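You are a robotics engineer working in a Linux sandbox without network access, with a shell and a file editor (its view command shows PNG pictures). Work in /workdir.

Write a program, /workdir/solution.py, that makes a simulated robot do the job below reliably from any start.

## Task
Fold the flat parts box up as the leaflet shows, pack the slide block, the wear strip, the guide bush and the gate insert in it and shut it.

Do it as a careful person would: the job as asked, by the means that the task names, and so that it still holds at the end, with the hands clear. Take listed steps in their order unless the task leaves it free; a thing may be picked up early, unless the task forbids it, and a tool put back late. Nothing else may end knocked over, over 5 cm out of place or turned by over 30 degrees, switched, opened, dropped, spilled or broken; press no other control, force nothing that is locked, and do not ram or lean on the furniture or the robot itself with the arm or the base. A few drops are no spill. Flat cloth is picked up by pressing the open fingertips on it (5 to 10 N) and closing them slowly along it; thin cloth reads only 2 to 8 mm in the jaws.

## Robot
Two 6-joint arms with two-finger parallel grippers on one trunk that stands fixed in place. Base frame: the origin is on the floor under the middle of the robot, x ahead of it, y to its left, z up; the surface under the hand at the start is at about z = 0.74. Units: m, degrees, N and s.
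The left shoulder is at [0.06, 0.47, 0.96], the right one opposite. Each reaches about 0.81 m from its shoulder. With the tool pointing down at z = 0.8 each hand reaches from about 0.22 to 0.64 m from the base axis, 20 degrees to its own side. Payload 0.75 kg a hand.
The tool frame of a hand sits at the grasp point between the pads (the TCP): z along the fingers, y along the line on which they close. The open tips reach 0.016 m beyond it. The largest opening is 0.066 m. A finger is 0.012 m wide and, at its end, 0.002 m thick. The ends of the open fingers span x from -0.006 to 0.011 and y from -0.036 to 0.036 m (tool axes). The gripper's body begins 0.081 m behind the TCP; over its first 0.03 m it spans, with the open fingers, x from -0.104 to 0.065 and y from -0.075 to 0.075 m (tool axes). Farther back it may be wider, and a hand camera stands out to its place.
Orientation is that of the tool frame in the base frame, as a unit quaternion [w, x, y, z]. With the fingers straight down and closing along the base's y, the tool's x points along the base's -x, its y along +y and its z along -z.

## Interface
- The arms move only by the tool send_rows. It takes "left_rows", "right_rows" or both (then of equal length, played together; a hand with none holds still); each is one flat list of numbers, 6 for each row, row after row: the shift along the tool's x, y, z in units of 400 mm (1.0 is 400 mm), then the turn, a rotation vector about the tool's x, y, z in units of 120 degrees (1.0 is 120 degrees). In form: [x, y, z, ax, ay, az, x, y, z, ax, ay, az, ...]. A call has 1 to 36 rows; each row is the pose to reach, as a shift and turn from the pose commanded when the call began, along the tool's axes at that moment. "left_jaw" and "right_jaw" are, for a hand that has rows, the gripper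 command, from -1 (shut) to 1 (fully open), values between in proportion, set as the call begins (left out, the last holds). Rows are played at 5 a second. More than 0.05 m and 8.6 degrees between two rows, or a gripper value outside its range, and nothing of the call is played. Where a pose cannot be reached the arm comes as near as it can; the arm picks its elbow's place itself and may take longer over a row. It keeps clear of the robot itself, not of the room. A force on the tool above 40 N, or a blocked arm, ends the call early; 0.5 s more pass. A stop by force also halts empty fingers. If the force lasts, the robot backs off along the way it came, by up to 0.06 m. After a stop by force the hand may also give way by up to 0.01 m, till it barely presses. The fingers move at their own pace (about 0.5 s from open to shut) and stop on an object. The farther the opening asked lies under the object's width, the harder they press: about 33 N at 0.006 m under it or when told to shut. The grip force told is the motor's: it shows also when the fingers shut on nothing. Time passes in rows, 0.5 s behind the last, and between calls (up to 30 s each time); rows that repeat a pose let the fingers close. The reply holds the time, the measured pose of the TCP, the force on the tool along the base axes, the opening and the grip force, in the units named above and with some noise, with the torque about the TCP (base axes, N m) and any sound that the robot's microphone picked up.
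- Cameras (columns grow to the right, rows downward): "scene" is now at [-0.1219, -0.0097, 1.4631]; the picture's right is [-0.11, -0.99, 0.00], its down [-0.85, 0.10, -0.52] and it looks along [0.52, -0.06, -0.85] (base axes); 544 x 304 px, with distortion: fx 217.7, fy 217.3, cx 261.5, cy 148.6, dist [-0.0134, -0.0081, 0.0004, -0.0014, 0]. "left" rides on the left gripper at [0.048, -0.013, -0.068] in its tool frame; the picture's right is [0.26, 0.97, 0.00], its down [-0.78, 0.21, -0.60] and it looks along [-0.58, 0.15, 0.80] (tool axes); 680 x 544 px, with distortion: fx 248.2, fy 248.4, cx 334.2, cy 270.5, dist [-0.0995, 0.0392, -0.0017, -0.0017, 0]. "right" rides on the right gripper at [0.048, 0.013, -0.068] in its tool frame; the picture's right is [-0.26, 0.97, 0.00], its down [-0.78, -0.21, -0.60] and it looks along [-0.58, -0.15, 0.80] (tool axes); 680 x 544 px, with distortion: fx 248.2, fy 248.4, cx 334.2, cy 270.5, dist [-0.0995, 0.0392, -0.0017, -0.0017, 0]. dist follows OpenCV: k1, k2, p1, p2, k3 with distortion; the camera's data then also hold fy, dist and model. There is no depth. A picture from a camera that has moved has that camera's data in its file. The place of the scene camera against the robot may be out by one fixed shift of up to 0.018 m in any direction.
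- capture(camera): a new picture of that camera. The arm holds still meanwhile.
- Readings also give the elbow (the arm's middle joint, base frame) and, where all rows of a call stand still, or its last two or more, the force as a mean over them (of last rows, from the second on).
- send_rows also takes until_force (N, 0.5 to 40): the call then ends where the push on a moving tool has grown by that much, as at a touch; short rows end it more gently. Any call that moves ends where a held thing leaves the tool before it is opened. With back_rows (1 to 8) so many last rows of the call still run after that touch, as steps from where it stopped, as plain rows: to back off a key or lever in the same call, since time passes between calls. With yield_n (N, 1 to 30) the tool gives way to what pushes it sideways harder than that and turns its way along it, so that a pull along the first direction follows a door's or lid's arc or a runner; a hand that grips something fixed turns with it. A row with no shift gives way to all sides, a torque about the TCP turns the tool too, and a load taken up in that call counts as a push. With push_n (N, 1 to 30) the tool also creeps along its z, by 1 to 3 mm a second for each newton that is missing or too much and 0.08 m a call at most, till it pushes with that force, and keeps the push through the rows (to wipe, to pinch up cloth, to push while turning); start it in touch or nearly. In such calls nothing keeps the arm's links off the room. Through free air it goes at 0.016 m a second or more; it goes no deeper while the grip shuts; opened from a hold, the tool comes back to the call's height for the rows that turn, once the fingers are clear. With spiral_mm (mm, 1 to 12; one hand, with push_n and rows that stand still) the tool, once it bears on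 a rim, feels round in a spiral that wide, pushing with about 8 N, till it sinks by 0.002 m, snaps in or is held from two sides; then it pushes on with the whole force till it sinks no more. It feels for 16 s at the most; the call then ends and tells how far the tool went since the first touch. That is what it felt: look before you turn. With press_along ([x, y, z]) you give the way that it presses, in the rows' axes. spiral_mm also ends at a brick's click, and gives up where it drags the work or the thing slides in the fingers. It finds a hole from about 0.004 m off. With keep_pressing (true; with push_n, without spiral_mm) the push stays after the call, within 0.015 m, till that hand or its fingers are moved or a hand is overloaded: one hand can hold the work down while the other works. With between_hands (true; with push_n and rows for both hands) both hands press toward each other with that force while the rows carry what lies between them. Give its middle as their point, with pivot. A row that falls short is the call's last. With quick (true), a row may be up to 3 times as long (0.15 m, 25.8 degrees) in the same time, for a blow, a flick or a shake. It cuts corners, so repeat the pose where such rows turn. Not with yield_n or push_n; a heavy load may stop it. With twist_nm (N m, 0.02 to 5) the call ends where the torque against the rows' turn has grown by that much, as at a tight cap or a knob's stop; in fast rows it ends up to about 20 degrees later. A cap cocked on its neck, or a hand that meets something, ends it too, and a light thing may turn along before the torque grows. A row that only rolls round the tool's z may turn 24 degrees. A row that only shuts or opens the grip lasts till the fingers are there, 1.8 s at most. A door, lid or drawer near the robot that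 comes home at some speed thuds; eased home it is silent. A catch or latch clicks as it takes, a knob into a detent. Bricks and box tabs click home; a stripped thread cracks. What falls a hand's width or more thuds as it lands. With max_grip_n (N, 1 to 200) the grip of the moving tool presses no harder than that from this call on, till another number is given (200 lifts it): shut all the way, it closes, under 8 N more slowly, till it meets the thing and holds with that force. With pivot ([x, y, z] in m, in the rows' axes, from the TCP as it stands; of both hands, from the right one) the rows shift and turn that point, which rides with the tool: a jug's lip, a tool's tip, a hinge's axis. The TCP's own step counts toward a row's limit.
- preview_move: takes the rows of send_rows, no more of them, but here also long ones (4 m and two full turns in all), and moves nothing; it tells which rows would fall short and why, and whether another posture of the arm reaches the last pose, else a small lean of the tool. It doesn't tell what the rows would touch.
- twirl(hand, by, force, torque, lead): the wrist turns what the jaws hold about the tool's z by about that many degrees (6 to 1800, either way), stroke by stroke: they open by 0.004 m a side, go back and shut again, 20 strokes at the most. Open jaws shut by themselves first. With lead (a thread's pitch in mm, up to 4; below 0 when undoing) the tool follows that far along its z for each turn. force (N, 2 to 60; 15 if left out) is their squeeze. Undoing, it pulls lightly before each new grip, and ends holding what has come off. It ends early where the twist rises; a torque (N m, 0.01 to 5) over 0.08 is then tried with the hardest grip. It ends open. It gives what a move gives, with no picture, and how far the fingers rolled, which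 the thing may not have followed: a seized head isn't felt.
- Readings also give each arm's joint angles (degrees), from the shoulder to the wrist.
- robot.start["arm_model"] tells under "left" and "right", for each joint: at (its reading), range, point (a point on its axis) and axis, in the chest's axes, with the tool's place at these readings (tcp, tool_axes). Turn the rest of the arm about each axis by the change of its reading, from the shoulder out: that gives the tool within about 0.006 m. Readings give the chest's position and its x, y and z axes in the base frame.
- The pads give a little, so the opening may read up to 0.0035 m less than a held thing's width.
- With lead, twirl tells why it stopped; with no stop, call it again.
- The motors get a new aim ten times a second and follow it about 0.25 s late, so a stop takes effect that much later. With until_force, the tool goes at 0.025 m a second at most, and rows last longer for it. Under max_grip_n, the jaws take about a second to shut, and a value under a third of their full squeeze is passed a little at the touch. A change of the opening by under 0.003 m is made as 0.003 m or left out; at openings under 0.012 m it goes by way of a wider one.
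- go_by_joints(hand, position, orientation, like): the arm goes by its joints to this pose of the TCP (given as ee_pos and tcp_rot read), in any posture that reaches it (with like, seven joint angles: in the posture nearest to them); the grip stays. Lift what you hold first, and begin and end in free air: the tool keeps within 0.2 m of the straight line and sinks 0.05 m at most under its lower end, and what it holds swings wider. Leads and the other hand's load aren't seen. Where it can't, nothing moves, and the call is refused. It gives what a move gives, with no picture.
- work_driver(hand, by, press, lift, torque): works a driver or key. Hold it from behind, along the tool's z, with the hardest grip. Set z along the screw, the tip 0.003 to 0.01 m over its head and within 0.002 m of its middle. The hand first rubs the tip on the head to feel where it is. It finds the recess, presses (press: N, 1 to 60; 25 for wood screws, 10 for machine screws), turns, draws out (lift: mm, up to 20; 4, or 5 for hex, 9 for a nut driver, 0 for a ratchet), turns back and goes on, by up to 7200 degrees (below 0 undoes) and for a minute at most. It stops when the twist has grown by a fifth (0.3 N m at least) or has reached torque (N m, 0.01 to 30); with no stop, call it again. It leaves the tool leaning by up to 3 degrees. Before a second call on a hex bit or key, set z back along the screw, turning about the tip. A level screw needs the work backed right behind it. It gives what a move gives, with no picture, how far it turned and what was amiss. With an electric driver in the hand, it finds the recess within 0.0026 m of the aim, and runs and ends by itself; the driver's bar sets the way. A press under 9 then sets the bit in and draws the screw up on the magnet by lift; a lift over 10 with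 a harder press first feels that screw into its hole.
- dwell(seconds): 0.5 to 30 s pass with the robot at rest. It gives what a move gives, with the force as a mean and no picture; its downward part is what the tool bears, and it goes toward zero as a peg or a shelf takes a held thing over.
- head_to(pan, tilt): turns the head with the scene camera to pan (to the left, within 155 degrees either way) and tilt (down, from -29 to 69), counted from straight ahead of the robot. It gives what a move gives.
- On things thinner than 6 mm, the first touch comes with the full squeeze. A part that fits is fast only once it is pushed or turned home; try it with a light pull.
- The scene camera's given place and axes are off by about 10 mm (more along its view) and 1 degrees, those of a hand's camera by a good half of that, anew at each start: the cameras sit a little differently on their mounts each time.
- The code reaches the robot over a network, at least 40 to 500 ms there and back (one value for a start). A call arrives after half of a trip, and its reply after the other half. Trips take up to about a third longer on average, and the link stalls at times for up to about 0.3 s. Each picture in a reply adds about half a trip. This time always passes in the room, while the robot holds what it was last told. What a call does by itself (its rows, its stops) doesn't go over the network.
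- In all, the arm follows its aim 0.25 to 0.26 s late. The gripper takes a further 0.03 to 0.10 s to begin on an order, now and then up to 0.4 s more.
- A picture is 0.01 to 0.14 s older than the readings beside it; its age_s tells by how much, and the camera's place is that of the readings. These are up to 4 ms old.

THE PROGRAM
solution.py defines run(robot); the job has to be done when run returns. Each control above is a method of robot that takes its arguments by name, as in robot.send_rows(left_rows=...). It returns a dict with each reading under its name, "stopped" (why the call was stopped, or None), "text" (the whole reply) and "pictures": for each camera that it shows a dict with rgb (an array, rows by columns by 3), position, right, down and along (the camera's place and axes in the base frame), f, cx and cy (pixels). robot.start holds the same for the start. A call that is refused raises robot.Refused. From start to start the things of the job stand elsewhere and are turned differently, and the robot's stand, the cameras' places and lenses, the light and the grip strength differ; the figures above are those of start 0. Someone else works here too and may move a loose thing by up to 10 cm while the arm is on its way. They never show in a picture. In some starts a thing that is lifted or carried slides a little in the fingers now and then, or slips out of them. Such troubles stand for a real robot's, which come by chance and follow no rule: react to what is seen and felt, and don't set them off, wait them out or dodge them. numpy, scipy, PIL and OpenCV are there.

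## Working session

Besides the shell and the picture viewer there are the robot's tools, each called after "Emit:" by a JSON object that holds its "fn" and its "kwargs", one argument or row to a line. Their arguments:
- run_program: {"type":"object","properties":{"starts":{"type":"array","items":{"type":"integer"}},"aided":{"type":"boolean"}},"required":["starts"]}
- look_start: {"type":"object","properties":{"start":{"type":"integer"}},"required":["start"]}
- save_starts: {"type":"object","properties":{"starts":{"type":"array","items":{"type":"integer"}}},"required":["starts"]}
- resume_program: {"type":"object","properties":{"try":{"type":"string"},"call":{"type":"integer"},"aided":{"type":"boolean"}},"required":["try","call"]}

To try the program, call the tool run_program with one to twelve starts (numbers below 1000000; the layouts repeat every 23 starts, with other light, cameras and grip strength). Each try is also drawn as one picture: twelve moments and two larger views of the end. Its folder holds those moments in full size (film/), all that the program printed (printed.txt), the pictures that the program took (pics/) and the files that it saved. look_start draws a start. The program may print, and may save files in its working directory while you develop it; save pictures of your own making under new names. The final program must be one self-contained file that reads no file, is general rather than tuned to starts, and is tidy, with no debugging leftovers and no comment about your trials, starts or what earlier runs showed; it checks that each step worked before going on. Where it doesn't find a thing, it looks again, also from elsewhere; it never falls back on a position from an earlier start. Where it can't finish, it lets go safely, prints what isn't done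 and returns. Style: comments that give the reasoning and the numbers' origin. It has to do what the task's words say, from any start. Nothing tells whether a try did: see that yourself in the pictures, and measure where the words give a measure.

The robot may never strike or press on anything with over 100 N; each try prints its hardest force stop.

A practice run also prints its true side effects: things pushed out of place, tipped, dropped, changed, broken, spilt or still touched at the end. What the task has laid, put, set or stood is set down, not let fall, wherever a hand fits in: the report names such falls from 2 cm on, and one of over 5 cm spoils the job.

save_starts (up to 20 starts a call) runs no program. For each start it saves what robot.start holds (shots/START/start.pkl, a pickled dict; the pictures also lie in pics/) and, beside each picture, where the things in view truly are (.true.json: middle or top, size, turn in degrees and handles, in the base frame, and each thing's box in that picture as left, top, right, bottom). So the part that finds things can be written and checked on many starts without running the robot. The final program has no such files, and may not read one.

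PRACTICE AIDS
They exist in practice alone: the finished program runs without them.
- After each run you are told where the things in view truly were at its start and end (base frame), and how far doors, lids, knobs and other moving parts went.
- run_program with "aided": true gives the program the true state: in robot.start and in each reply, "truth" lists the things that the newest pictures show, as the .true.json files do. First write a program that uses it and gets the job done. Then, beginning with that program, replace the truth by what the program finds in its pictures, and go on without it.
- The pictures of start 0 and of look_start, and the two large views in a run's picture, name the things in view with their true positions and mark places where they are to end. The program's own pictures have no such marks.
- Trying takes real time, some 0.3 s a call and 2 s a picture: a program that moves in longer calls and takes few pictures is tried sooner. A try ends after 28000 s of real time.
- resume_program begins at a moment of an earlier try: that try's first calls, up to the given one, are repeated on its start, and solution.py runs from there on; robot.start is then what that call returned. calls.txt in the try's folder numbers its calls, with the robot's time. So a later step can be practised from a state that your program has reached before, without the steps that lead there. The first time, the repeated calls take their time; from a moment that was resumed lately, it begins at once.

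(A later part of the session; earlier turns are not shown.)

```bash
cd /workdir; cat src/k_pack.py src/m_shut.py; cat dev/show.py; ls runs | tail -5
```

```text
# ---------------------------------------------------------------- finding and packing the parts
# name: size, holes in the top face (place along it, diameter) and place in the box; all in mm, as
# measured on rectified pictures. The long parts go in the back row, as the hand leans in over the
# front wall; all stay 14 mm clear of where wings and flap come down.
PARTS = {
    "slide block": ((50, 32, 18), [(10, 10.5)], (-35, 26)),
    "wear strip": ((54, 28, 16), [(-15, 7.5), (15, 7.5)], (35, 26)),
    "guide bush": ((36, 36, 18), [(0, 19)], (-35, -26)),
    "gate insert": ((34, 34, 17), [(0, 12.5)], (35, -26)),
}
BOARD = 12 * MM   # the kit board's thickness
BINS = 18         # directions in which edges are told apart


def top_edges(name):
    """Points (mm) on the rim of a part's top face and on its holes, each with the direction across the edge."""
    (length, width, _), holes, _ = PARTS[name]

    def circle(x, diameter, count):
        return [(x + diameter / 2 * np.cos(a), diameter / 2 * np.sin(a), a) for a in np.arange(count) * 2 * np.pi / count]

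    shares = np.linspace(-0.42, 0.42, 8)
    rim = [point for s in (0.5, -0.5) for k in shares for point in ((s * length, k * width, 0), (k * length, s * width, np.pi / 2))]
    rim = circle(0, length, 32) if name == "guide bush" else rim
    return np.array(rim + [point for hole in holes for point in circle(*hole, 16 // len(holes))])


def edge_maps(views, centre, half, height):
    """For each direction, how clearly the views show an edge across it on a level plane (0 to 1, a cell a mm)."""
    offsets = np.arange(-half, half + 1) * MM
    gx, gy = np.meshgrid(centre[0] + offsets, centre[1] + offsets, indexing="ij")
    total, count = np.zeros((BINS, *gx.shape), np.float32), np.zeros(gx.shape, np.float32)
    for view in views:
        pixels = view.project(np.stack([gx, gy, 0 * gx + height], -1)).astype(np.float32)
        # The bush is as black as the robot, but only the robot reaches the picture's lower edge.
        labels = cv2.connectedComponents(view.hidden.astype(np.uint8))[1]
        free = (labels == 0) | ~np.isin(labels, labels[-1])
        valid = cv2.erode(cv2.remap(free.astype(np.uint8), pixels, None, cv2.INTER_NEAREST), np.ones((5, 5), np.uint8))
        top = cv2.GaussianBlur(cv2.remap(np.log(view.rgb.astype(np.float32) + 10), pixels, None, cv2.INTER_LINEAR), (0, 0), 0.8)
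        dx, dy = np.gradient(top, axis=(0, 1))
        for k, a in enumerate(np.arange(BINS) * np.pi / BINS):
            across, along = np.abs(dx * np.cos(a) + dy * np.sin(a)), np.abs(dy * np.cos(a) - dx * np.sin(a))
            strength = (across - 1.5 * along).max(2).clip(0).astype(np.float32)
            strength = cv2.GaussianBlur(cv2.dilate(strength, np.ones((3, 3), np.uint8)), (0, 0), 0.8)
            total[k] += valid * strength / (strength + 0.04)
        count += valid
    return total / np.maximum(count, 0.6 * len(views))


def search_parts(views, centre, reach, floors):
    """The parts that lie within reach of a point on one of the given levels, as name: pose of the middle.

    They are shiny and may mirror any colour, so they are known by the edges of their top faces."""
    rim, half = 34, int(reach / MM)
    found = []
    for floor in floors:
        maps = edge_maps(views, centre, half + rim, floor + 17 * MM)
        for name, (size, _, _) in PARTS.items():
            x, y, across = top_edges(name).T
            for yaw in np.radians(np.arange(0, {"slide block": 360, "wear strip": 180, "gate insert": 90}.get(name, 1), 4)):
                rows = np.round(rim + x * np.cos(yaw) - y * np.sin(yaw)).astype(int)
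                columns = np.round(rim + x * np.sin(yaw) + y * np.cos(yaw)).astype(int)
                bins = np.round((across + yaw) * BINS / np.pi).astype(int) % BINS
                score = sum(maps[b, r:r + 2 * half + 1, c:c + 2 * half + 1] for b, r, c in zip(bins, rows, columns)) / len(x)
                cell = np.unravel_index(score.argmax(), score.shape)
                middle = np.r_[centre[:2] + (np.array(cell) - half) * MM, floor + size[2] * MM / 2]
                found.append((float(score[cell]), name, pose(turn(Z * yaw), middle)))
    parts = {}
    for score, name, T in sorted(found, key=lambda each: -each[0]):
        # A part in full view scores 0.73 or more; another part, print or a corner of the box 0.6 at most.
        if score > 0.66 and name not in parts and all(apart(T, other)[0] > 25 * MM for other in parts.values()):
            parts[name] = T
            scores[name] = score  #DBG
    return parts


scores = {}  #DBG
def part_rim(name, T):
    return carry(T, np.insert(top_edges(name)[:32, :2], 2, PARTS[name][0][2] / 2, 1) * MM)


def in_place(name, T, box):
    """Whether a part lies on the box's floor, near enough to its place to leave the others theirs."""
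    x, y, z = carry(inverse(box.frame), T[:3, 3]) / MM
    return np.hypot(*np.subtract((x, y), PARTS[name][2])) < 13 and z < PARTS[name][0][2] / 2 + 8


class Transfer:
    """One way to take a part and set it in the box; the hand leans, as the box is at the end of its reach."""

    def __init__(self, hands, arm, name, part, box, obstacles, toward, side, lean, way):
        self.hands, self.arm, self.name = hands, arm, name
        size, _, place = PARTS[name]
        self.width = (size[0] if name == "guide bush" else np.abs(np.cross(toward, Z)) @ size) * MM
        self.opening = min(self.width + 20 * MM, OPEN)
        R = leaning(lean, toward, side * np.cross(toward, Z))
        seat = placed(R @ Z * (size[2] * MM / 2 - 4 * MM) / np.cos(lean), R)
        self.target = box.frame @ pose(turn(Z * (-np.pi / 2 - np.arctan2(toward[1], toward[0]))), np.r_[place, size[2] / 2] * MM + Z * CARD)
        self.pick, self.place = part @ seat, self.target @ seat
        # A part that touches down early has slid out along the fingers, and so toward the row behind it.
        self.places = [self.place, pose(None, -box.frame[:3, 1] * 7 * MM) @ self.place][:1 + (place[1] < 0)]
        self.hover = raised(self.pick, 80 * MM)
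        swing = rotvec_of(self.target[:3, :3] @ part[:3, :3].T)[2]
        swing -= 2 * np.pi * np.sign(swing) * way
        n = int(max(apart(part, self.target)[0] / (20 * MM), abs(swing) / (7 * DEG))) + 1
        self.path = []
        for share in np.linspace(0, 1, n + 1):
            middle = part[:3, 3] + share * (self.target[:3, 3] - part[:3, 3])
            # It may slide or swing down in the jaws, so it goes 30 mm above the other parts and the box's walls.
            outside = (np.abs(carry(inverse(box.frame), middle))[:2] / MM - (93, 73)).max()
            middle[2] = TABLE + (np.interp(outside, (55, 110), (83, 60)) + size[2] / 2) * MM
            self.path.append(pose(turn(Z * swing * share) @ part[:3, :3], middle) @ seat)
        self.ease = self.arm.path_ease([self.hover, self.pick] + self.path + [self.place])
        self.room = min(clearance(self.place, self.width + 8 * MM, obstacles), clearance(self.pick, self.opening, obstacles) + 4 * MM,
                        FAR_LIMIT + 20 * MM - max(carry(T, BODY)[:, 0].max() for T in self.path))

    def check(self):
        if abs(self.arm.width - self.width) > 5 * MM:
            raise Mishap(f"the {self.name} is not in the jaws")

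    def run(self):
        hands, arm = self.hands, self.arm
        hands.move(arm, raised(self.pick, 24 * MM), step=20 * MM, jaw=self.opening, max_grip_n=FULL_GRIP)
        hands.settle(arm)
        hands.move(arm, self.pick)
        if arm.lag()[2] < -7 * MM:
            raise Mishap(f"a finger has come down on something beside the {self.name}")
        hands.settle(arm)
        hands.set_jaws(arm, 0)
        log('   width %.1f' % (arm.width / MM), arm.lag() / MM)  #DBG
        self.check()
        hands.move(arm, self.path[0])
        self.check()
        hands.play(arm, self.path)
        hands.settle(arm)
        log('   carried %.1f' % (arm.width / MM), arm.lag() / MM)  #DBG
        self.check()
        for place in self.places:
            hands.move(arm, raised(place, 18 * MM), step=8 * MM)
            hands.settle(arm)
            hands.move(arm, raised(place, -2 * MM), step=3 * MM)
            log('   down %.1f' % (arm.width / MM), arm.lag() / MM, arm.force)  #DBG
            if arm.lag()[2] > -7 * MM:
                break
        hands.set_jaws(arm, self.width + 8 * MM)
        hands.move(arm, raised(place, 0.1), step=15 * MM)


def floor_pin(arm, box, x):
    """The shut fingers on the floor, leaning in over the front wall, clear of the other hand; with their ease."""
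    poses = [box.frame @ placed(np.array([x, -10 * MM, CARD]), leaning(28 * DEG, -Y, side * X)) for side in (1, -1)]
    return max(((min(arm.ease(T), arm.ease(raised(T, HOVER))), T) for T in poses), key=lambda pair: pair[0])


def packing_ease(arm, box):
    """Ease of the left hand over the box's far corners."""
    return min(max(arm.ease(box.frame @ placed(np.array([x, 26, 7]) * MM, leaning(lean * DEG, -Y, side * X)))
                   for lean in (16, 25, 34) for side in (1, -1)) for x in (-35, 35))


def best_transfer(hands, arms, name, parts, box):
    obstacles = np.vstack([box.rims(CREASES)] + [part_rim(other, T) for other, T in parts.items() if other != name])
    directions = np.radians(np.arange(0, 360, 30 if name == "guide bush" else 90))
    leans = np.radians((6, 12, 18, 24) if PARTS[name][2][1] < 0 else (16, 22, 28, 34))
    choice = [Transfer(hands, arm, name, parts[name], box, obstacles, heading(d), side, lean, way)
              for arm in arms for d in directions for side in (1, -1) for lean in leans for way in (0, 1)]
    # A grip across the length leaves only 6 mm beside each finger, so it is second choice.
    return max((t for t in choice if t.ease > 0), default=None,
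               key=lambda t: min(t.ease / DEG, 10, t.room / MM + 3) - 7 * (t.width > 40 * MM) - 0.1 * len(t.path))
# ---------------------------------------------------------------- shutting the lid
class Lid:
    """One finger pushes the lid over from behind while the other tucks the flap in ahead of it.

    A state is the back wall's angle, the lid's, and how far the hand's lean lags behind the lid (degrees)."""
    PUSH = [(75, 12, 30), (89, 28, 50), (90, 55, 93)]
    DOWN = [(89, 78, 44), (89, 80, 70), (89, 84, 95), (89, 93, 92)]

    def __init__(self, hands, arm, box):
        self.hands, self.arm, self.box = hands, arm, box
        back, lid = box.folds["back"] / DEG, box.folds["lid"] / DEG
        self.tucked = back + lid > 162   # the flap's tip passes the wall's top at 161 degrees
        self.start = (back, lid, 85 if self.tucked else 15)
        self.ease, self.side = max((self.ease_with(side), side) for side in (1, -1))
        self.approach = self.behind(*self.start, 0, gap=14).T
        self.hover = raised(backed(self.approach, 55 * MM), 0.05 if self.tucked else 0.12)

    def ease_with(self, side):
        self.side = side
        return self.arm.path_ease([self.behind(*state, 0).T for state in [self.start] + self.PUSH + self.DOWN])

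    def behind(self, back, lid, lag, opening, gap=0, press=0):
        """The pushing fingertip on the lid's outer face, 32 mm from the flap."""
        panel = self.box.bent(back=back, lid=lid).panel_poses()["lid"]
        R = self.box.frame[:3, :3] @ turn(X * (back + lid - 90 - lag) * DEG) @ axes(-Z, self.side * Y)
        at = finger(self.side, opening)
        return Push(placed(carry(panel, crease_line("flap")[0] * Y - np.array([0, 32, gap]) * MM), R, at), panel[:3, 2] * press, at)

    def through(self, states, opening, **more):
        path = []
        for a, b in zip(np.array(states), np.array(states[1:])):
            n = int(abs(b[0] + b[1] - a[0] - a[1]) / 3.5 + abs(b[2] - a[2]) / 8) + 1
            path += [self.behind(*(a + (b - a) * (k + 1) / n), opening, **more) for k in range(n)]
        self.hands.slide(self.arm, path)
        log('    ', peek(self.hands, self.arm), self.arm.lag() / MM)  #DBG

    def pinch(self, back, lid, flap):
        """One tip behind the lid and one outside the flap, and the opening that this takes."""
        poses = self.box.bent(back=back, lid=lid, flap=flap).panel_poses()
        crease = crease_line("flap")[0] * Y
        on_lid, on_flap = carry(poses["lid"], crease - Y * 32 * MM), carry(poses["flap"], crease + Y * 26 * MM)
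        across = on_lid - on_flap
        opening, R = np.linalg.norm(across), axes(np.cross(across, self.box.frame[:3, 0]), self.side * across)
        return placed(on_lid, R, finger(self.side, opening)), opening

    def push_over(self):
        hands, arm = self.hands, self.arm
        self.through([self.start] + self.PUSH, 0, gap=2)
        for opening in np.array([15, 30, 45, 58]) * MM:
            hands.play(arm, [self.behind(*self.PUSH[-1], opening)], opening)
        hands.play(arm, [self.behind(90, 55, lag, opening) for lag in (87, 80, 73, 68)])
        hands.settle(arm, finger(self.side, opening))

    def tuck(self):
        """The flap rests wide open, so that its spring holds the shut lid; it is pinched in only to pass the wall.

        Up to a right angle the corner slips ahead of the fingers, so the flap stays some 20 degrees short of its aim."""
        hands, arm = self.hands, self.arm
        for lid, flap in ((57, 72), (59, 85), (61, 98), (62, 110)):
            goal, opening = self.pinch(89, lid, flap)
            hands.slide(arm, [goal] * 2, jaw=opening)
            log('     pinch', peek(hands, arm), arm.lag() / MM, '%.1f' % (arm.width / MM))  #DBG
        for flap in (122, 132, 142):
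            goal, opening = self.pinch(89, 63, flap)
            hands.slide(arm, line(arm.aim, goal, 5 * MM) + [goal], jaw=opening)
            log('     pinch', peek(hands, arm), arm.lag() / MM, '%.1f' % (arm.width / MM))  #DBG
            for lids in ((65, 67, 69), (71, 73, 75), (76, 77, 78)):
                hands.slide(arm, [self.pinch(89, lid, flap)[0] for lid in lids])
                log('    ', peek(hands, arm), arm.lag() / MM, arm.force)  #DBG
                if arm.lag()[2] < -6 * MM:
                    break
            else:
                return
        raise Mishap("the lid has come down on a wall")

    def close(self):
        hands, arm = self.hands, self.arm
        hands.move(arm, backed(self.approach, 55 * MM), step=20 * MM, jaw=0, max_grip_n=FULL_GRIP)
        hands.settle(arm)
        hands.move(arm, self.approach)
        if self.tucked:
            self.through([self.start, self.DOWN[-1]], 0, press=1)
        else:
            self.push_over()
            self.tuck()
            self.through(self.DOWN, arm.width, press=1)
        hands.slide(arm, [self.behind(*self.DOWN[-1], arm.width, press=force) for force in (4, 6, 6)])
        hands.move(arm, raised(arm.aim, 30 * MM), step=4 * MM)
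        hands.move(arm, raised(arm.aim, 70 * MM), step=20 * MM)
#!/usr/bin/env python3
# show.py run[:start,start] [from step] [to step] [-v]
import sys,re,glob
a=[x for x in sys.argv[1:] if x!='-v']; verbose='-v' in sys.argv
run,_,st=a[0].partition(':'); lo=int(a[1]) if len(a)>1 else 0; hi=int(a[2]) if len(a)>2 else 99
for d in sorted(glob.glob(f'/workdir/runs/{int(run):03d}_*')):
    if st and re.sub(r'.*start','',d) not in st.split(','): continue
    print('==',d[14:]); last={}; step=0; out=''
    for l in open(d+'/log.txt'):
        l=l.rstrip()
        m=re.match(r'STEP (\d+)',l)
        if m: step=int(m[1])
        def f(m):
            same=m[1] in last and abs(last[m[1]]-int(m[2]))<=1
            if not same: last[m[1]]=int(m[2])
            return '' if same else m[0]
        if not l.startswith('END'): l=re.sub(r' ([A-Z]{2,4})=(-?\d+)',f,l)
        if not lo<=step<=hi: continue
        if not verbose:
            if l.startswith('    .'): continue
            m=re.match(r'   route room (-?\d+)',l)
            if m and int(m[1])>3: continue
            if re.match(r'  seen \d+ fit (0\.[789]|1)\d* err -?[0-3] -?[0-3] -?[01] *\|[^=]*$',l) and not out.startswith(' slide'): continue
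        out=l if not l.startswith(('  seen','   route')) or not out.startswith(' slide') else (' slide' if out!=' slide' or l.startswith('   route') else '')
        l=re.sub(r'(\d)\.\d(?=[ \]])',r'\1',l) if not verbose and 'zero' not in l and 'grip' not in l else l
        l=re.sub(r' +',' ',l).replace('[ ','[').replace('stops so far: ','').replace('the commanded pose is now the measured one','').replace('(the readings are from after the stop)','')
        print(l[:190])
080_start86
080_start87
080_start88
080_start90
080_start91
```

```bash
cd /workdir; ls runs | grep ^080; python3 dev/show.py 80:83 8 8 -v | cut -c1-200 | head -90
```

```text
080_start69
080_start71
080_start72
080_start75
080_start77
080_start81
080_start83
080_start86
080_start87
080_start88
080_start90
080_start91
== 080_start83
STEP 8 roll the front wall and lock its tabs call 342 t=582 real 1383
 slide to [340.0 -240.0 y-150.0] R
 route room 24 of 15
 seen 345 fit 0.97 err -0 1 1 | [371.7 -254.0 y-150.0]
 route room 24 of 15
 grip 1.9 [0.5 0.3 0.9] seen 359 fit 0.97 err 1 1 0 | [339.7 -243.0 y-150.0]
 pump front
 seen 362 fit 0.95 err 1 1 0 | [339.7 -243.0 y-150.0]
 . squeezed (span 62.5) A (-8.5 2.7) B (51.6 -0.5) w 60.2 g 9.5 [-5.8 7.8 23.6]
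 . tilted A (-20.3 2.7) B (36.4 9.9) w 57.2 g 8.3 [-0.1 9.5 14.2]
 . tilted A (-24.3 3.4) B (22.6 33.1) w 55.6 g 8.0 [-4.2 6. 31.7]
 . squeezed (span 60.5) A (-9.6 2.7) B (45.7 -0.3) w 55.4 g 5.0 [-1.2 6.5 17.7]
 . tilted A (-19.4 3.8) B (21.8 36.1) w 52.4 g 4.8 [-5.2 5.4 24.4]
 seen 380 fit 0.95 doubt 0.7 err -0 0 0 WT-4 | [370.7 -277.0 y-147.0] FW=22 WT=5
 slide to [365.0 -170.0 y-83.0] RS
 route room 3 of 3
 seen 383 fit 0.96 err 0 1 0 WT-4 | [370.7 -277.0 y-147.0]
 route room 4 of 4
 grip 1.9 [0.4 -0.8 -0.2] seen 399 fit 0.99 err 1 1 0 WT-4 | [364.7 -172.0 y-84.0]
 roll
 seen 402 fit 0.99 err 0 0 0 WT-4 | [364.7 -172.0 y-84.0]
 grip 1.9 [-1.4 0.8 -1.8] seen 414 fit 0.98 err -1 -1 0 WT-4 | [365.7 -171.0 y-83.0]
 B[-110.2 32.7] A[-44.4 36.2] w65.9 [-0.6 -1. -1.9]
 B[-72.7 53. ] A[-16.8 87.9] w65.9 [-2. -4.1 -1.2]
 B[-118. 22.] A[-52.1 22.2] w65.9 [-1.9 -4.1 -1.2]
 seen 425 fit 0.93 doubt 0.6 err -0 -1 0 WT-4 LFE-5 LBE-5 | [372.7 -171.0 y-80.0] LS=92 FW=38 LBE=88 LFE=89
 B[-109.9 33.5] A[-44.1 36.8] w65.9 [-1.7 -4.4 -1.1]
 B[-72.4 51.3] A[-16.3 86. ] w65.9 [-2.1 -5. -1.3]
 seen 433 fit 0.83 doubt 1.6 err -1 -0 1 WT-4 LBE-6 | [375.7 -172.0 y-79.0] RS=80 FW=86 LBE=90 RFE=89
 B[-76.9 50. ] A[-21.1 85.2] w65.9 [-1.9 -5.1 -1.2]
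 B[-76.2 50.4] A[-27. 81.7] w58.3 [-2. -5.2 -1.2]
 B[-76.2 51.5] A[-33.6 78.7] w50.5 [-2. -5.3 -1.2]
 B[-77.7 49.4] A[-42.7 71.7] w41.6 [-2. -5.3 -1.1]
 B[-76.1 49.7] A[-46.9 68.1] w34.6 [-2. -5.4 -1.1]
 B[-77.4 47. ] A[-43.1 47.5] w34.3 [-2. -5.4 -1.1]
 B[-72.1 34.2] A[-49.7 34.8] w22.4 [-2. -5.4 -1.1]
 B[-70.6 23. ] A[-55.7 23.2] w14.9 [-2. -5.5 -1. ]
 B[-70.3 20.9] A[-60.6 20.9] w9.7 [-2.1 -5.6 -1. ]
 pressed 8.1 [3.9 -8.6 19.2] [1. -3. 0.3]
 eased 8.9 [4. -10. 19.2] [0.8 -3.9 0.5]
 slid B[-70.2 10.3] A[-60.7 10.4] w9.5 [3.2 -9.3 21.2] [-2.1 1.6 6. ]
 opened B[-67.6 28.2] A[-55.2 28.3] w12.4 [3.3 -7.9 21.5]
 eased 10.0 [3.1 -7.6 22.2] [0.3 -5.1 1.3]
 slid B[-68. 11.4] A[-57.5 11.5] w10.5 [3.5 -7.7 22.6] [-0.9 -0.6 10. ]
 opened B[-67.1 20.1] A[-56.6 20.2] w10.5 [2.4 -2.6 27.8]
 pressed 8.1 [4.8 -10.5 20. ] [2.2 -3. -1.1]
 eased 8.1 [4.5 -11. 19.9] [2.2 -3.1 -1.1]
 slid B[-68.8 10. ] A[-59.3 10.1] w9.5 [2.8 -7.8 19.2] [-0.8 0.1 7. ]
 opened B[-66.7 26.5] A[-54.3 26.6] w12.4 [2.4 -6.9 21.6]
 eased 8.6 [2.2 -6.6 21.1] [5.4 -5.4 2.3]
 slid B[-65.4 18.1] A[-56.8 18.2] w8.6 [1.2 -7.6 19.3] [-6.3 -3.1 24.9]
 opened B[-66.7 27.9] A[-55.1 28. ] w11.6 [1.5 -6.1 20.5]
 pressed 8.1 [1. -3.9 20.8] [4. -5.5 2.2]
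 eased 8.1 [1.1 -2.8 22.4] [4. -5.8 2.2]
 slid B[-66.6 11.2] A[-57.1 11.4] w9.5 [3.8 -9.6 23.7] [2.9 1.6 6.4]
 STOP 1, the hardest at 40 N / stopped in row 5 (left hand): the force on the tool passed its limit at 40 N ; 
 pressed 8.1 [0.1 -0.4 21.8] [5.3 -5.2 4.9]
 eased 8.1 [0.3 -0.8 22.9] [5.5 -5.3 4.9]
 slid B[-63.6 21.2] A[-55.2 21.4] w8.4 [1.9 -4.9 21.9] [-6.3 -7.4 33.9]
 opened B[-66.4 25.6] A[-56.1 25.7] w10.3 [0.5 -3.7 25.2]
 eased 8.4 [1.1 -2.8 24.5] [6.6 -5.8 5.2]
 slid B[-65.6 16.6] A[-57. 16.7] w8.6 [0.7 -4.3 23. ] [-4.9 -2.1 20.6]
 opened B[-66.6 25.4] A[-54.2 25.6] w12.4 [1.1 -2.5 24.8]
 SOUND 500 heard: thud
 seen 507 fit 0.88 doubt 0.6 err 0 1 0 RFE+5 LFE+3 | [357.7 -176.0 y-80.0] RS=84 LS=84 FW=52 WT=39 IW=75 LBE=83 RFE=83 LFE=84
 roll
 seen 510 fit 0.92 err 0 0 0 RFE+4 | [357.7 -176.0 y-80.0]
 grip 1.9 [-0.6 0.3 -1.6] seen 520 fit 0.94 err -0 -1 1 IW+4 RFE+5 | [357.7 -175.0 y-80.0]
 B[-100.8 34. ] A[-35.8 44.9] w65.9 [0.4 -0.1 -1.4]
 B[-73. 45.7] A[-16.9 80.2] w65.9 [1.3 -3.9 -0.5]
 seen 528 fit 0.89 doubt 2.2 err -2 -0 1 IW+7 | [359.7 -174.0 y-78.0] LS=92 FW=86 IW=69 LBE=86 RFE=89 LFE=90
 B[-77.1 44.4] A[-21.5 79.8] w65.9 [1.6 -3.7 -0.4]
 B[-76.9 45.3] A[-28.2 76.9] w58.1 [1.6 -3.7 -0.3]
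 B[-76.7 44.6] A[-34.5 71.7] w50.2 [1.6 -3.8 -0.3]
 B[-80.4 42.2] A[-44.4 64.7] w42.4 [1.6 -3.8 -0.3]
 B[-76.5 44. ] A[-47.2 62.4] w34.6 [1.6 -3.9 -0.3]
 B[-74.3 41.6] A[-40. 42.] w34.3 [1.6 -4.1 -0.3]
 B[-70.8 30.7] A[-48.7 30.9] w22.1 [1.7 -4.1 -0.3]
 STOP 1, the hardest at 40 N / stopped in row 4 (right hand): the held thing left the tool; 
 B[-70.9 19.6] A[-60.1 19.7] w10.8 [3.2 -4.9 -0.2]
 B[-70. 19.7] A[-61.9 19.7] w8.1 [3.2 -5.1 -0.2]
 pressed 8.1 [-0.3 0.7 23.3] [1.7 -3. 0.3]
 eased 8.1 [-0.4 0.8 24.1] [1.8 -3.1 0.4]
 slid B[-69.1 17.9] A[-59.9 18. ] w9.2 [-0.5 -0.8 20.7] [-2.9 0.9 9.5]
 opened B[-65.6 34.1] A[-53.4 34.3] w12.2 [0. -0.8 23.9]
 eased 9.7 [-0.1 0.3 24.4] [0.8 -4. 1.3]
 slid B[-65.1 19.6] A[-54.8 19.9] w10.3 [-0.6 -0.2 23.9] [0.1 0.6 11.7]
 opened B[-66.7 28. ] A[-56.4 28.1] w10.3 [-0.8 1.5 28.8]
 pressed 8.1 [0.9 -4.6 18.7] [5. -5.6 5. ]
```

```bash
cd /workdir; for s in 81 83 87 88 91; do python3 dev/show.py 80:$s 12 16 | cut -c1-170 | grep -v '^ *parts\|^ *\.' | grep -B4 -A4 -i 'within reach' | head -24; done
```

```text
 [-1 3 0] gap 40
 [0 -1 0] gap 104
 seen 947 fit 0.93 doubt 1 err 1 -0 0 | [333 -154 y-160] BW=30
STEP 13 pack the slide block call 947 t=1494 real 3182
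 MISHAP the slide block and its place are not both within reach
 slide to [330 -100 y-155] R
 seen 964 fit 0.89 err 2 -0 0 | [333 -154 y-160]
 grip 2.0 [0.4 0.3 1.6] seen 977 fit 0.89 err 1 0 -1 | [327.7 -100.3 y-155.0]
 left ease 6 room 7 w 32 lean 22
 [-2. 3 0] gap 40
 [-0 -2. 0] gap 105
 seen 856 fit 0.94 doubt 1 err 1 -0 -0 | [338 -149 y-161] LS=90 BW=30 RBE=83
STEP 13 pack the slide block call 856 t=1438 real 2960
 MISHAP the slide block and its place are not both within reach
 slide to [330 -100 y-155] R
 seen 873 fit 0.91 err 0 -0 -0 | [338 -149 y-161]
 grip 1.9 [-0.7 -0.9 0.1] seen 889 fit 0.91 err -0 -1 0 | [330.7 -100.0 y-155.0]
 left ease 5 room 8 w 32 lean 22
 [-1 4 1] gap 48
 [0 -1 2] gap 108
 seen 917 fit 0.95 doubt 1 err -0 -2 -0 | [343 -153 y-162] BW=31
STEP 13 pack the slide block call 917 t=1368 real 2676
 MISHAP the slide block and its place are not both within reach
 slide to [330 -100 y-155] R
 seen 934 fit 0.90 err 0 -1 -0 | [343 -153 y-162]
 grip 1.7 [1.2 -0.1 -0.6] seen 947 fit 0.88 err 1 -1 0 | [332.3 -102.2 y-155.0]
 left ease 5 room 2 w 32 lean 34
 [-2 4 0] gap 39
 [-0 -0 0] gap 105
 seen 704 fit 0.94 doubt 1 err 2 -0 -1 | [339 -148 y-160] BW=30 WT=78
STEP 13 pack the slide block call 704 t=1075 real 2065
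 MISHAP the slide block and its place are not both within reach
 slide to [315 -100 y-155] R
 seen 721 fit 0.88 err 2 -0 -1 | [339 -148 y-160]
 grip 1.8 [0. 0.2 0.8] seen 734 fit 0.87 err 2 -0 -1 | [313.8 -102.0 y-154.0]
 left ease 7 room 8 w 32 lean 22
 [-2 5 -2] gap 49
 [-1 1 -1] gap 111
 seen 792 fit 0.96 doubt 1 err 1 -1 0 | [336 -151 y-161] BW=29
STEP 13 pack the slide block call 792 t=1223 real 2448
 MISHAP the slide block and its place are not both within reach
 slide to [330 -100 y-155] R
 seen 809 fit 0.91 err 1 -1 0 | [336 -151 y-161]
 grip 1.9 [-1.2 -0.9 -2.3] seen 825 fit 0.91 err 1 -1 -0 | [330.5 -100.8 y-155.0]
 left ease 5 room 8 w 32 lean 22
```

```bash
cd /workdir; cat dev/dbg.py; for s in 69 71 72 75 77 81 83 86 87 88 90 91; do echo "== $s"; python3 dev/show.py 80:$s 8 8 -v | grep -E 'pressed|SOUND|MISHAP|SABOT|^ roll|STOP' | sed -E 's/pressed [0-9.]+ \[[^]]*\]/P/; s/STOP [0-9]+, the hardest at [0-9]+ N . //' | cut -c1-60 | tr '\n' ';' ; echo; done
```

```text
import pickle, time, json, base64, zlib, traceback
np.set_printoptions(precision=1,suppress=True,linewidth=200)
LOG=open('log.txt','w')
def log(*a,**k): print(*a,file=LOG,**k); LOG.flush()
SHORT={'right side':'RS','left side':'LS','back wall':'BW','front wall':'FW','wall top':'WT','inner wall':'IW','right back ear':'RBE','left back ear':'LBE','right front ear':'RFE','left front ear':'LFE','lid':'LID','lid flap':'FLAP','right lid wing':'RW','left lid wing':'LW'}
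TRUE={'right side':'right side','left side':'left side','back wall':'back','front wall':'front','wall top':'top','inner wall':'inner','right back ear':'right back ear','left back ear':'left back ear','right front ear':'right front ear','left front ear':'left front ear','lid':'lid','lid flap':'flap','right lid wing':'right wing','left lid wing':'left wing'}
ABB={TRUE[k]:v for k,v in SHORT.items()}
def tstr(r):
    o=[]
    T={t['name'].replace('flat parts box','').strip():t for t in r.get('truth') or []}
    if '' in T: t=T['']; o.append('[%.0f %.0f %.0f y%d t%s]'%(*(np.array(t['centre'])*1000),t['yaw'],t['tilt']))
    o+=['%s=%d'%(SHORT[n],round(T[n]['now'])) for n in SHORT if n in T and abs(T[n]['now'])>1.5]
    return ' '.join(o)
def true_box(r,old=None):
    T={t['name'].replace('flat parts box','').strip():t for t in r.get('truth') or []}
    if '' not in T: return old
    t=T['']; yaw=t['yaw']*DEG
    f=dict(old.folds) if old else {}
    f.update({TRUE[n]:t['now']*DEG for n,t in T.items() if n in TRUE})
    return Box(T['']['centre'][0],T['']['centre'][1],yaw,f)
class Count:
    def __init__(s,r,n=0): s.r=r; s.n=n; s.start=r.start; s.Refused=r.Refused; s.truth=r.start; s.all={}; s.aided=bool(r.start.get('truth'))
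    def __getattr__(s,k):
        f=getattr(s.r,k)
        def g(**kw):
            try: r=f(**kw)
            except s.Refused as e: log('   REFUSED',k,str(e)[:200]); raise
            s.n+=1
            if r.get('truth') and k=='capture': s.truth=r; s.all.update({t['name']:t for t in r['truth']})
            for x in r.get('text','').split('\n'):
                if any(k in x.lower() for k in ('click','sound','heard','thud','crack')): log('   SOUND',s.n,x[:200])
            return r
        return g
def inbox(box,p): return carry(inverse(box.frame),p)/MM
def fing(a,box,side=-1): return 'B%s A%s w%.1f'%(inbox(box,carry(a.tool,finger(-side,a.width)))[1:],inbox(box,carry(a.tool,finger(side,a.width)))[1:],a.width/MM)
def bstr(b): return '[%.1f %.1f y%.1f] '%(b.x/MM,b.y/MM,b.yaw/DEG)+' '.join('%s=%d'%(SHORT[k],round(b.folds[n]/DEG)) for k,n in TRUE.items() if abs(b.folds[n])>1.5*DEG)
def bdict(b): return b and dict(x=b.x,y=b.y,yaw=b.yaw,folds=dict(b.folds))
META=[]; FITS=[]; JOB=[None]
def keep(H,v,cam):
    v.n=H.robot.n; cv2.imwrite('v%04d.jpg'%v.n,v.rgb[...,::-1],[cv2.IMWRITE_JPEG_QUALITY,94,cv2.IMWRITE_JPEG_SAMPLING_FACTOR,cv2.IMWRITE_JPEG_SAMPLING_FACTOR_444])
    META.append(dict(n=v.n,cam=cam,focal=v.focal,centre=v.centre,dist=v.dist,camera=v.camera,truth=H.robot.truth.get('truth'),box=JOB[0] and bdict(JOB[0].box)))
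def dump(job): pickle.dump(dict(views=META,fits=FITS,off=getattr(job,'off',None)),open('meta.pkl','wb'))
VERBOSE=[False]; PEEK=[True]; LAST=None; CK={}
def peek(H,arm):
    if not (H.robot.aided and PEEK[0]): return ''
    H.robot.capture(camera=arm.name); return tstr(H.robot.truth)
def tips(f,what):
    a=f.arm; o=[]
    for sd in (-f.side,f.side):
        p=carry(a.tool,finger(sd,a.width))-f.pin; o.append('(%.1f %.1f)'%((p@f.out-f.inset)/MM,(p[2]+CARD)/MM))
    log('    .',what,'A',o[0],'B',o[1],'w %.1f g %.1f'%(a.width/MM,f.hands.reply[a.name+'_grasp_force']),a.force,peek(f.hands,a) if VERBOSE[0] else '')
def calibrated(job):
    t=true_box(job.hands.robot.truth)
    job.off=np.array([job.box.x-t.x,job.box.y-t.y,0]) if t else np.zeros(3); log('OFF',job.off/MM,'scene err',job.scene_error[:3,3]/MM,rotvec_of(job.scene_error[:3,:3])/DEG)
def judged(job,box,outcomes,least):
    R=job.hands.robot; t=true_box(dict(truth=list(R.all.values())),box) if R.aided else None
    unsure=outcomes[0]
    FITS.append(dict(views=[v.n for v in job.views[-3:] if hasattr(v,'n')],prior=bdict(job.box),unsure=unsure,outcomes=outcomes,got=bdict(box),fit=box.fit,true=bdict(t)))
    doubt=' doubt %.1f'%(box.doubt/DEG) if unsure else ''
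    if t is None or t is box: log('  seen',R.n,'fit %.2f'%box.fit+doubt,'|',bstr(box) if unsure else bstr(box).split(']')[0]+']'); return box
    t=t.changed(shift=job.off); e=np.array([box.x-t.x,box.y-t.y])/MM; de={n:(box.folds[n]-t.folds[n])/DEG for n in CREASES}
    bad=np.hypot(*e)>12 or abs(wrap(box.yaw-t.yaw))>4*DEG or max(map(abs,de.values()))>10
    log('  seen',R.n,'fit %.2f'%box.fit+doubt,'err %.0f %.0f %.0f'%(*e,wrap(box.yaw-t.yaw)/DEG),' '.join('%s%+d'%(ABB[n],d) for n,d in de.items() if abs(d)>3.5),'WRONG' if bad else '','|',bstr(t) if unsure or bad else bstr(t).split(']')[0]+']')
    return box
def news(r): return ' / '.join(x for x in r['text'].split('\n') if x and not x.startswith(('left_','right_','time:','chest ','head pan','left joints allow','right joints allow')))[:230]
def checkpoint(job,what):
    H=job.hands; k=[w for w,_ in job.steps()].index(what); log('STEP',k,what,'call',H.robot.n,'t=%.0f'%H.reply['time'],'real %.0f'%(time.time()-T0))
    if job.bench is None: return
    d=dict(step=k,n=H.robot.n,key=np.r_[H.left.joints,H.right.joints],arms=[{**vars(a),'goal':vars(a.goal)} for a in H.arms],box=bdict(job.box),bare=np.packbits(job.bench.distance>0),
           more={k:v for k,v in vars(job).items() if k not in ('hands','box','bench','views')},all=H.robot.all)
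    open('step%02d.ck'%k,'wb').write(zlib.compress(pickle.dumps(d))); dump(job)
T0=time.time()
def begin(job,robot):
    JOB[0]=job; H=job.hands; H.robot=Count(robot)
    if robot.start['time']<1: return job,0
    key=np.r_[H.left.joints,H.right.joints]
    d=min((pickle.loads(zlib.decompress(base64.b64decode(c))) for c in CK.values()),key=lambda d:np.abs(d['key']-key).max()); log('resumed, key off %.2f deg'%(np.abs(d['key']-key).max()/DEG))
    H.robot.n=d['n']; H.robot.all=d['all']
    for a,v in zip(H.arms,d['arms']): vars(a).update(v); a.goal=Push(**v['goal'])
    vars(job).update(d['more']); job.box=Box(**d['box']); job.bench=Bench.__new__(Bench)
    bare=np.unpackbits(d['bare'])[:len(MAP_X)*len(MAP_Y)].reshape(len(MAP_X),-1)
    job.bench.distance=(cv2.distanceTransform(bare,cv2.DIST_L2,5)-cv2.distanceTransform(1-bare,cv2.DIST_L2,5))*GRID
    job.views=[H.look(H.right)]
    return job,d['step']
def finish(job,left):
    H=job.hands; H.robot.capture(camera='scene'); log('END','DONE' if not left else 'FAILED','t=%.0f'%H.reply['time'],'real %.0f'%(time.time()-T0),tstr(H.robot.truth)); dump(job)
def hand_gap(H):
    (a,ra),(b,rb)=[hand_balls(x.tool,x.width) for x in H.arms]
    return (np.linalg.norm(a[:,None]-b,axis=2)-ra[:,None]-rb).min()
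def parted(job,seen):
    A=job.hands.robot.all; o=[]
    for n,T in seen.items():
        e='' if n not in A else ' e%.0f z%.0f'%(np.linalg.norm((T[:3,3]-job.off-A[n]['centre'])[:2])/MM,(T[2,3]-A[n]['centre'][2])/MM)
        o.append('%s %.2f [%.0f %.0f %.0f]%s'%(n.split()[1],scores[n],*inbox(job.box,T[:3,3]),e))
    log('  parts',job.hands.robot.n,' | '.join(o))
== 69
 roll; stopped in row 4 (right hand): the force on the tool passed; MISHAP stopped in row 4 (right hand): the force on the tool; roll; MISHAP the inner wall did not come down between the fingers; roll; SABOTAGE; roll; P [1.5 -1.3 0.9]; P [2.2 -2.3 -0.2]; SOUND 825 heard: click, click;
== 71
 roll; P [1.2 -1.4 0.2]; P [2.2 -4.2 0.3]; SOUND 590 heard: click, click;
== 72
 roll; SABOTAGE; SOUND 525 heard: thud; roll; stopped in row 4 (right hand): the held thing left the tool; P [1.1 -0.8 -0.3]; SOUND 578 heard: click, click;
== 75
 roll; P [1.4 -2.1 -0.8]; P [1.3 -1. -2. ]; SOUND 434 heard: click, click;
== 77
 roll; MISHAP the inner wall did not come down between the fingers; roll; P [0.8 -2.5 -0.3]; P [1.2 -2.9 0.1]; SOUND 645 heard: click, click;
== 81
 roll; MISHAP the inner wall did not come down between the fingers; roll; STOP stopped in row 8 (right hand): the held thing left the; MISHAP the inner wall did not come down between the fingers; roll; P [-0.3 -4.3 -0. ]; P [2.1 -4.1 0.3]; SOUND 713 heard: click, click;
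== 83
 roll; P [1. -3. 0.3]; P [2.2 -3. -1.1]; P [4. -5.5 2.2]; stopped in row 5 (left hand): the force on the tool passed ; P [5.3 -5.2 4.9]; SOUND 500 heard: thud; roll; stopped in row 4 (right hand): the held thing left the tool; P [1.7 -3. 0.3]; P [5. -5.6 5. ]; P [2.9 -4.3 4.8]; P [3.2 -4.9 4.6]; stopped in row 5 (right hand): the force on the tool passed; roll; stopped in row 4 (right hand): the held thing left the tool; P [1.1 -2.4 0.1]; SOUND 642 heard: click, click;
== 86
 stopped in row 3 (right hand): the force on the tool passed; MISHAP stopped in row 3 (right hand): the force on the tool; roll; MISHAP the box is not where the hands left it; roll; P [1.8 -3.3 0.6]; P [1.5 -3.1 0.7]; SOUND 638 heard: click, click;
== 87
 roll; MISHAP the inner wall did not come down between the fingers; roll; stopped in row 3 (right hand): the held thing left the tool; SABOTAGE; SOUND 602 heard: thud; roll; stopped in row 4 (right hand): the held thing left the tool; P [0.4 -2.5 -1.1]; SOUND 671 heard: click, click;
== 88
 stopped in row 3 (right hand): the force on the tool passed; MISHAP stopped in row 3 (right hand): the force on the tool; roll; P [1. -3.1 -0.9]; P [0.7 -1.7 -2.2]; SOUND 497 heard: click, click;
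== 90
 roll; P [2. -1.2 -0.7]; SOUND 416 heard: click, click;
== 91
 roll; P [2.5 -1.4 -0. ]; SOUND 543 heard: click, click;
```

```bash
cd /workdir; for s in 69 71 75 77 81 86 88 90 91; do echo "== $s"; python3 dev/show.py 80:$s 8 8 -v | tac | awk '/^ roll/{exit} {print}' | tac | grep -B1 -A30 -m1 'pressed' | grep -v seen | sed -E 's/\[[^]]*\] \[/F [/; s/ A\[[^]]*\]//' | cut -c1-60 | tr '\n' ';' | sed 's/ *pressed/\n  pressed/g'; echo; done
```

```text
== 69
 B[-68.8 18.8] w8.5 [0.8 -5. 2.1];
  pressed 8.5 F [1.5 -1.3 0.9]; eased 8.5 F [1.9 -1.6 1.1]; slid B[-69.3 17.5] w8.5 F [-5.1 -1.8 22.3]; opened B[-69.4 27.1] w11.7 [4.3 -8.3 23.2]; eased 10.3 F [1.4 -3.2 1.8]; slid B[-69.2 12.6] w10.8 F [-2.2 -1. 12. ]; opened B[-70.9 20. ] w11.0 [2.1 -2.3 29.3];
  pressed 8.5 F [2.2 -2.3 -0.2]; eased 8.8 F [2.7 -2.8 0.2]; SOUND 825 heard: click, click; slid B[-71.5 10.1] w9.5 F [-3. -0.3 7.8]; opened B[-68.5 27.1] w12.6 [3.5 -5.1 21.2];
== 71
 B[-68.1 24.8] w12.9 [-2.5 -8.6 1.7];
  pressed 8.0 F [1.2 -1.4 0.2]; eased 8.8 F [1.4 -2.3 1. ]; slid B[-69.5 10.2] w9.5 F [-3.6 0.5 8.6]; opened B[-66.8 26.9] w12.3 [4. -8.5 22.9]; eased 9.8 F [1. -3.5 1. ]; slid B[-66.7 11.4] w10.1 F [0.4 1.1 8.5]; opened B[-67.3 27.4] w13.3 [2.7 -6.6 23.7];
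  pressed 8.0 F [2.2 -4.2 0.3]; eased 8.0 F [2.3 -4.3 0.3]; SOUND 590 heard: click, click; slid B[-67.9 9.7] w9.5 F [-1.9 0. 4.7]; opened B[-67.4 27.3] w12.6 [4.1 -7.2 20.8];
== 75
 B[-69.2 23. ] w10.8 [-0.5 -7.2 1.2];
  pressed 8.1 F [1.4 -2.1 -0.8]; eased 8.1 F [1.5 -2.3 -0.7]; slid B[-69.5 10.8] w9.3 F [-1.3 2.3 7.5]; opened B[-67.4 27.6] w12.3 [1.1 -4.3 23.7]; eased 10.5 F [0.8 -3.7 0.2]; slid B[-68. 12.1] w11.1 F [-1.8 -0.9 11.6]; opened B[-69. 20.9] w11.1 [-0.9 1.5 29.7];
  pressed 8.4 F [1.3 -1. -2. ]; eased 8.4 F [1.4 -1.2 -2. ]; SOUND 434 heard: click, click; slid B[-69.7 10.9] w9.6 F [-0.2 2.2 7.9]; opened B[-69.4 26. ] w12.6 [3.1 -7.6 22.6];
== 77
 B[-69.5 22.3] w12.6 [2. -6.1 1.5];
  pressed 8.2 F [0.8 -2.5 -0.3]; eased 9.0 F [1. -3.4 0.3]; slid B[-70.8 9.3] w9.4 F [-0.2 2.1 7.4]; opened B[-69.1 26. ] w12.2 [3.7 -7.7 22.8]; eased 9.4 F [0.5 -4.5 0.8]; slid B[-68.6 11.1] w10.0 F [1.3 1.9 8.6]; opened B[-69. 26.] w12.1 [2.9 -7.5 24. ];
  pressed 8.7 F [1.2 -2.9 0.1]; eased 8.7 F [1.2 -3.1 0.1]; SOUND 645 heard: click, click; slid B[-68.6 13.5] w8.8 F [-1.3 1.8 12.4]; opened B[-69.4 26.5] w11.9 [3.9 -8.8 20.1];
== 81
 B[-68.8 19. ] w8.2 [4.3 -5.2 1.9];
  pressed 8.2 F [-0.3 -4.3 -0. ]; eased 8.8 F [0. -4.8 0.4]; slid B[-72.8 9. ] w9.5 F [-1.9 1. 6.1]; opened B[-69.7 25.9] w12.6 [3.3 -6.9 21.6]; eased 9.9 F [-0.2 -5.9 0.6]; slid B[-68.8 16. ] w9.9 F [-5.1 -0.7 21.5]; opened B[-70.6 26.4] w12.9 [2.5 -4.7 23.3];
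  pressed 8.2 F [2.1 -4.1 0.3]; eased 9.2 F [2.3 -5. 1.1]; SOUND 713 heard: click, click; slid B[-70.1 9.8] w9.9 F [0.5 3. 7.1]; opened B[-69.3 27.2] w11.6 [3.1 -5.1 20.9];
== 86
 B[-66.7 22.8] w10.1 [1.8 -4.9 0.2];
  pressed 8.2 F [1.8 -3.3 0.6]; eased 9.1 F [1.9 -4.1 1.2]; slid B[-69.2 8.6] w9.4 F [-4.1 -0.4 7.1]; opened B[-66.8 26. ] w12.2 [3.4 -5.3 22.9]; eased 9.4 F [1.2 -5. 1.5]; slid B[-66.5 10.7] w10.1 F [0.4 0.7 8.6]; opened B[-66.5 25.9] w12.0 [2.1 -4.2 24. ];
  pressed 8.2 F [1.5 -3.1 0.7]; eased 8.2 F [1.6 -3.4 0.8]; SOUND 638 heard: click, click; slid B[-66.6 9.4] w9.4 F [1.4 1.2 5.9]; opened B[-65.9 28.1] w12.5 [3.5 -9.5 20.3];
== 88
 B[-68.4 23.6] w13.2 [-0.6 -5.9 1.3];
  pressed 8.1 F [1. -3.1 -0.9]; eased 8.1 F [1.1 -3.2 -0.9]; slid B[-67.3 20.3] w8.1 F [-9.9 -5.9 32.2]; opened B[-67.6 27.5] w12.1 [2.9 -5. 24.9]; eased 10.1 F [0.9 -4.3 -0.2]; slid B[-67.1 13.5] w11.0 F [-1.5 0.7 13.2]; opened B[-67.1 20.7] w11.0 [1.2 -0.4 30.7];
  pressed 8.1 F [0.7 -1.7 -2.2]; eased 8.1 F [0.7 -1.8 -2.2]; slid B[-66.3 18.3] w8.6 F [-10.2 -6.7 33. ]; SOUND 497 heard: click, click; opened B[-67.7 27.1] w12.3 [3.9 -9.9 21.7];
== 90
 B[-71.5 22.9] w8.5 [0.3 -5.8 1.8];
  pressed 8.2 F [2. -1.2 -0.7]; eased 8.2 F [2. -1.2 -0.7]; slid B[-72.7 11.5] w9.4 F [3.3 3.3 5.6]; opened B[-73.3 26.7] w12.6 [0.6 -6.5 26.3]; eased 8.7 F [2.4 -2.1 0.4]; SOUND 416 heard: click, click; slid B[-72.8 17.9] w8.8 F [-3.9 -2.9 18.2]; opened B[-73.3 26.8] w12.1 [0.5 -6.4 25.8];
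== 91
 B[-70.6 21.9] w11.8 [-0.3 -6.2 3.2];
  pressed 8.0 F [2.5 -1.4 -0. ]; eased 8.8 F [2.8 -2. 0.3]; slid B[-72.5 9. ] w9.2 F [-0.4 1.4 8.5]; opened B[-70.6 27.3] w12.4 [4.6 -9.7 21.3]; eased 8.6 F [2.2 -3.2 1. ]; SOUND 543 heard: click, click; slid B[-69.1 17. ] w8.8 F [-5. -1.1 22.2]; opened B[-70.3 26.8] w11.8 [3.8 -6.6 21.7];
```

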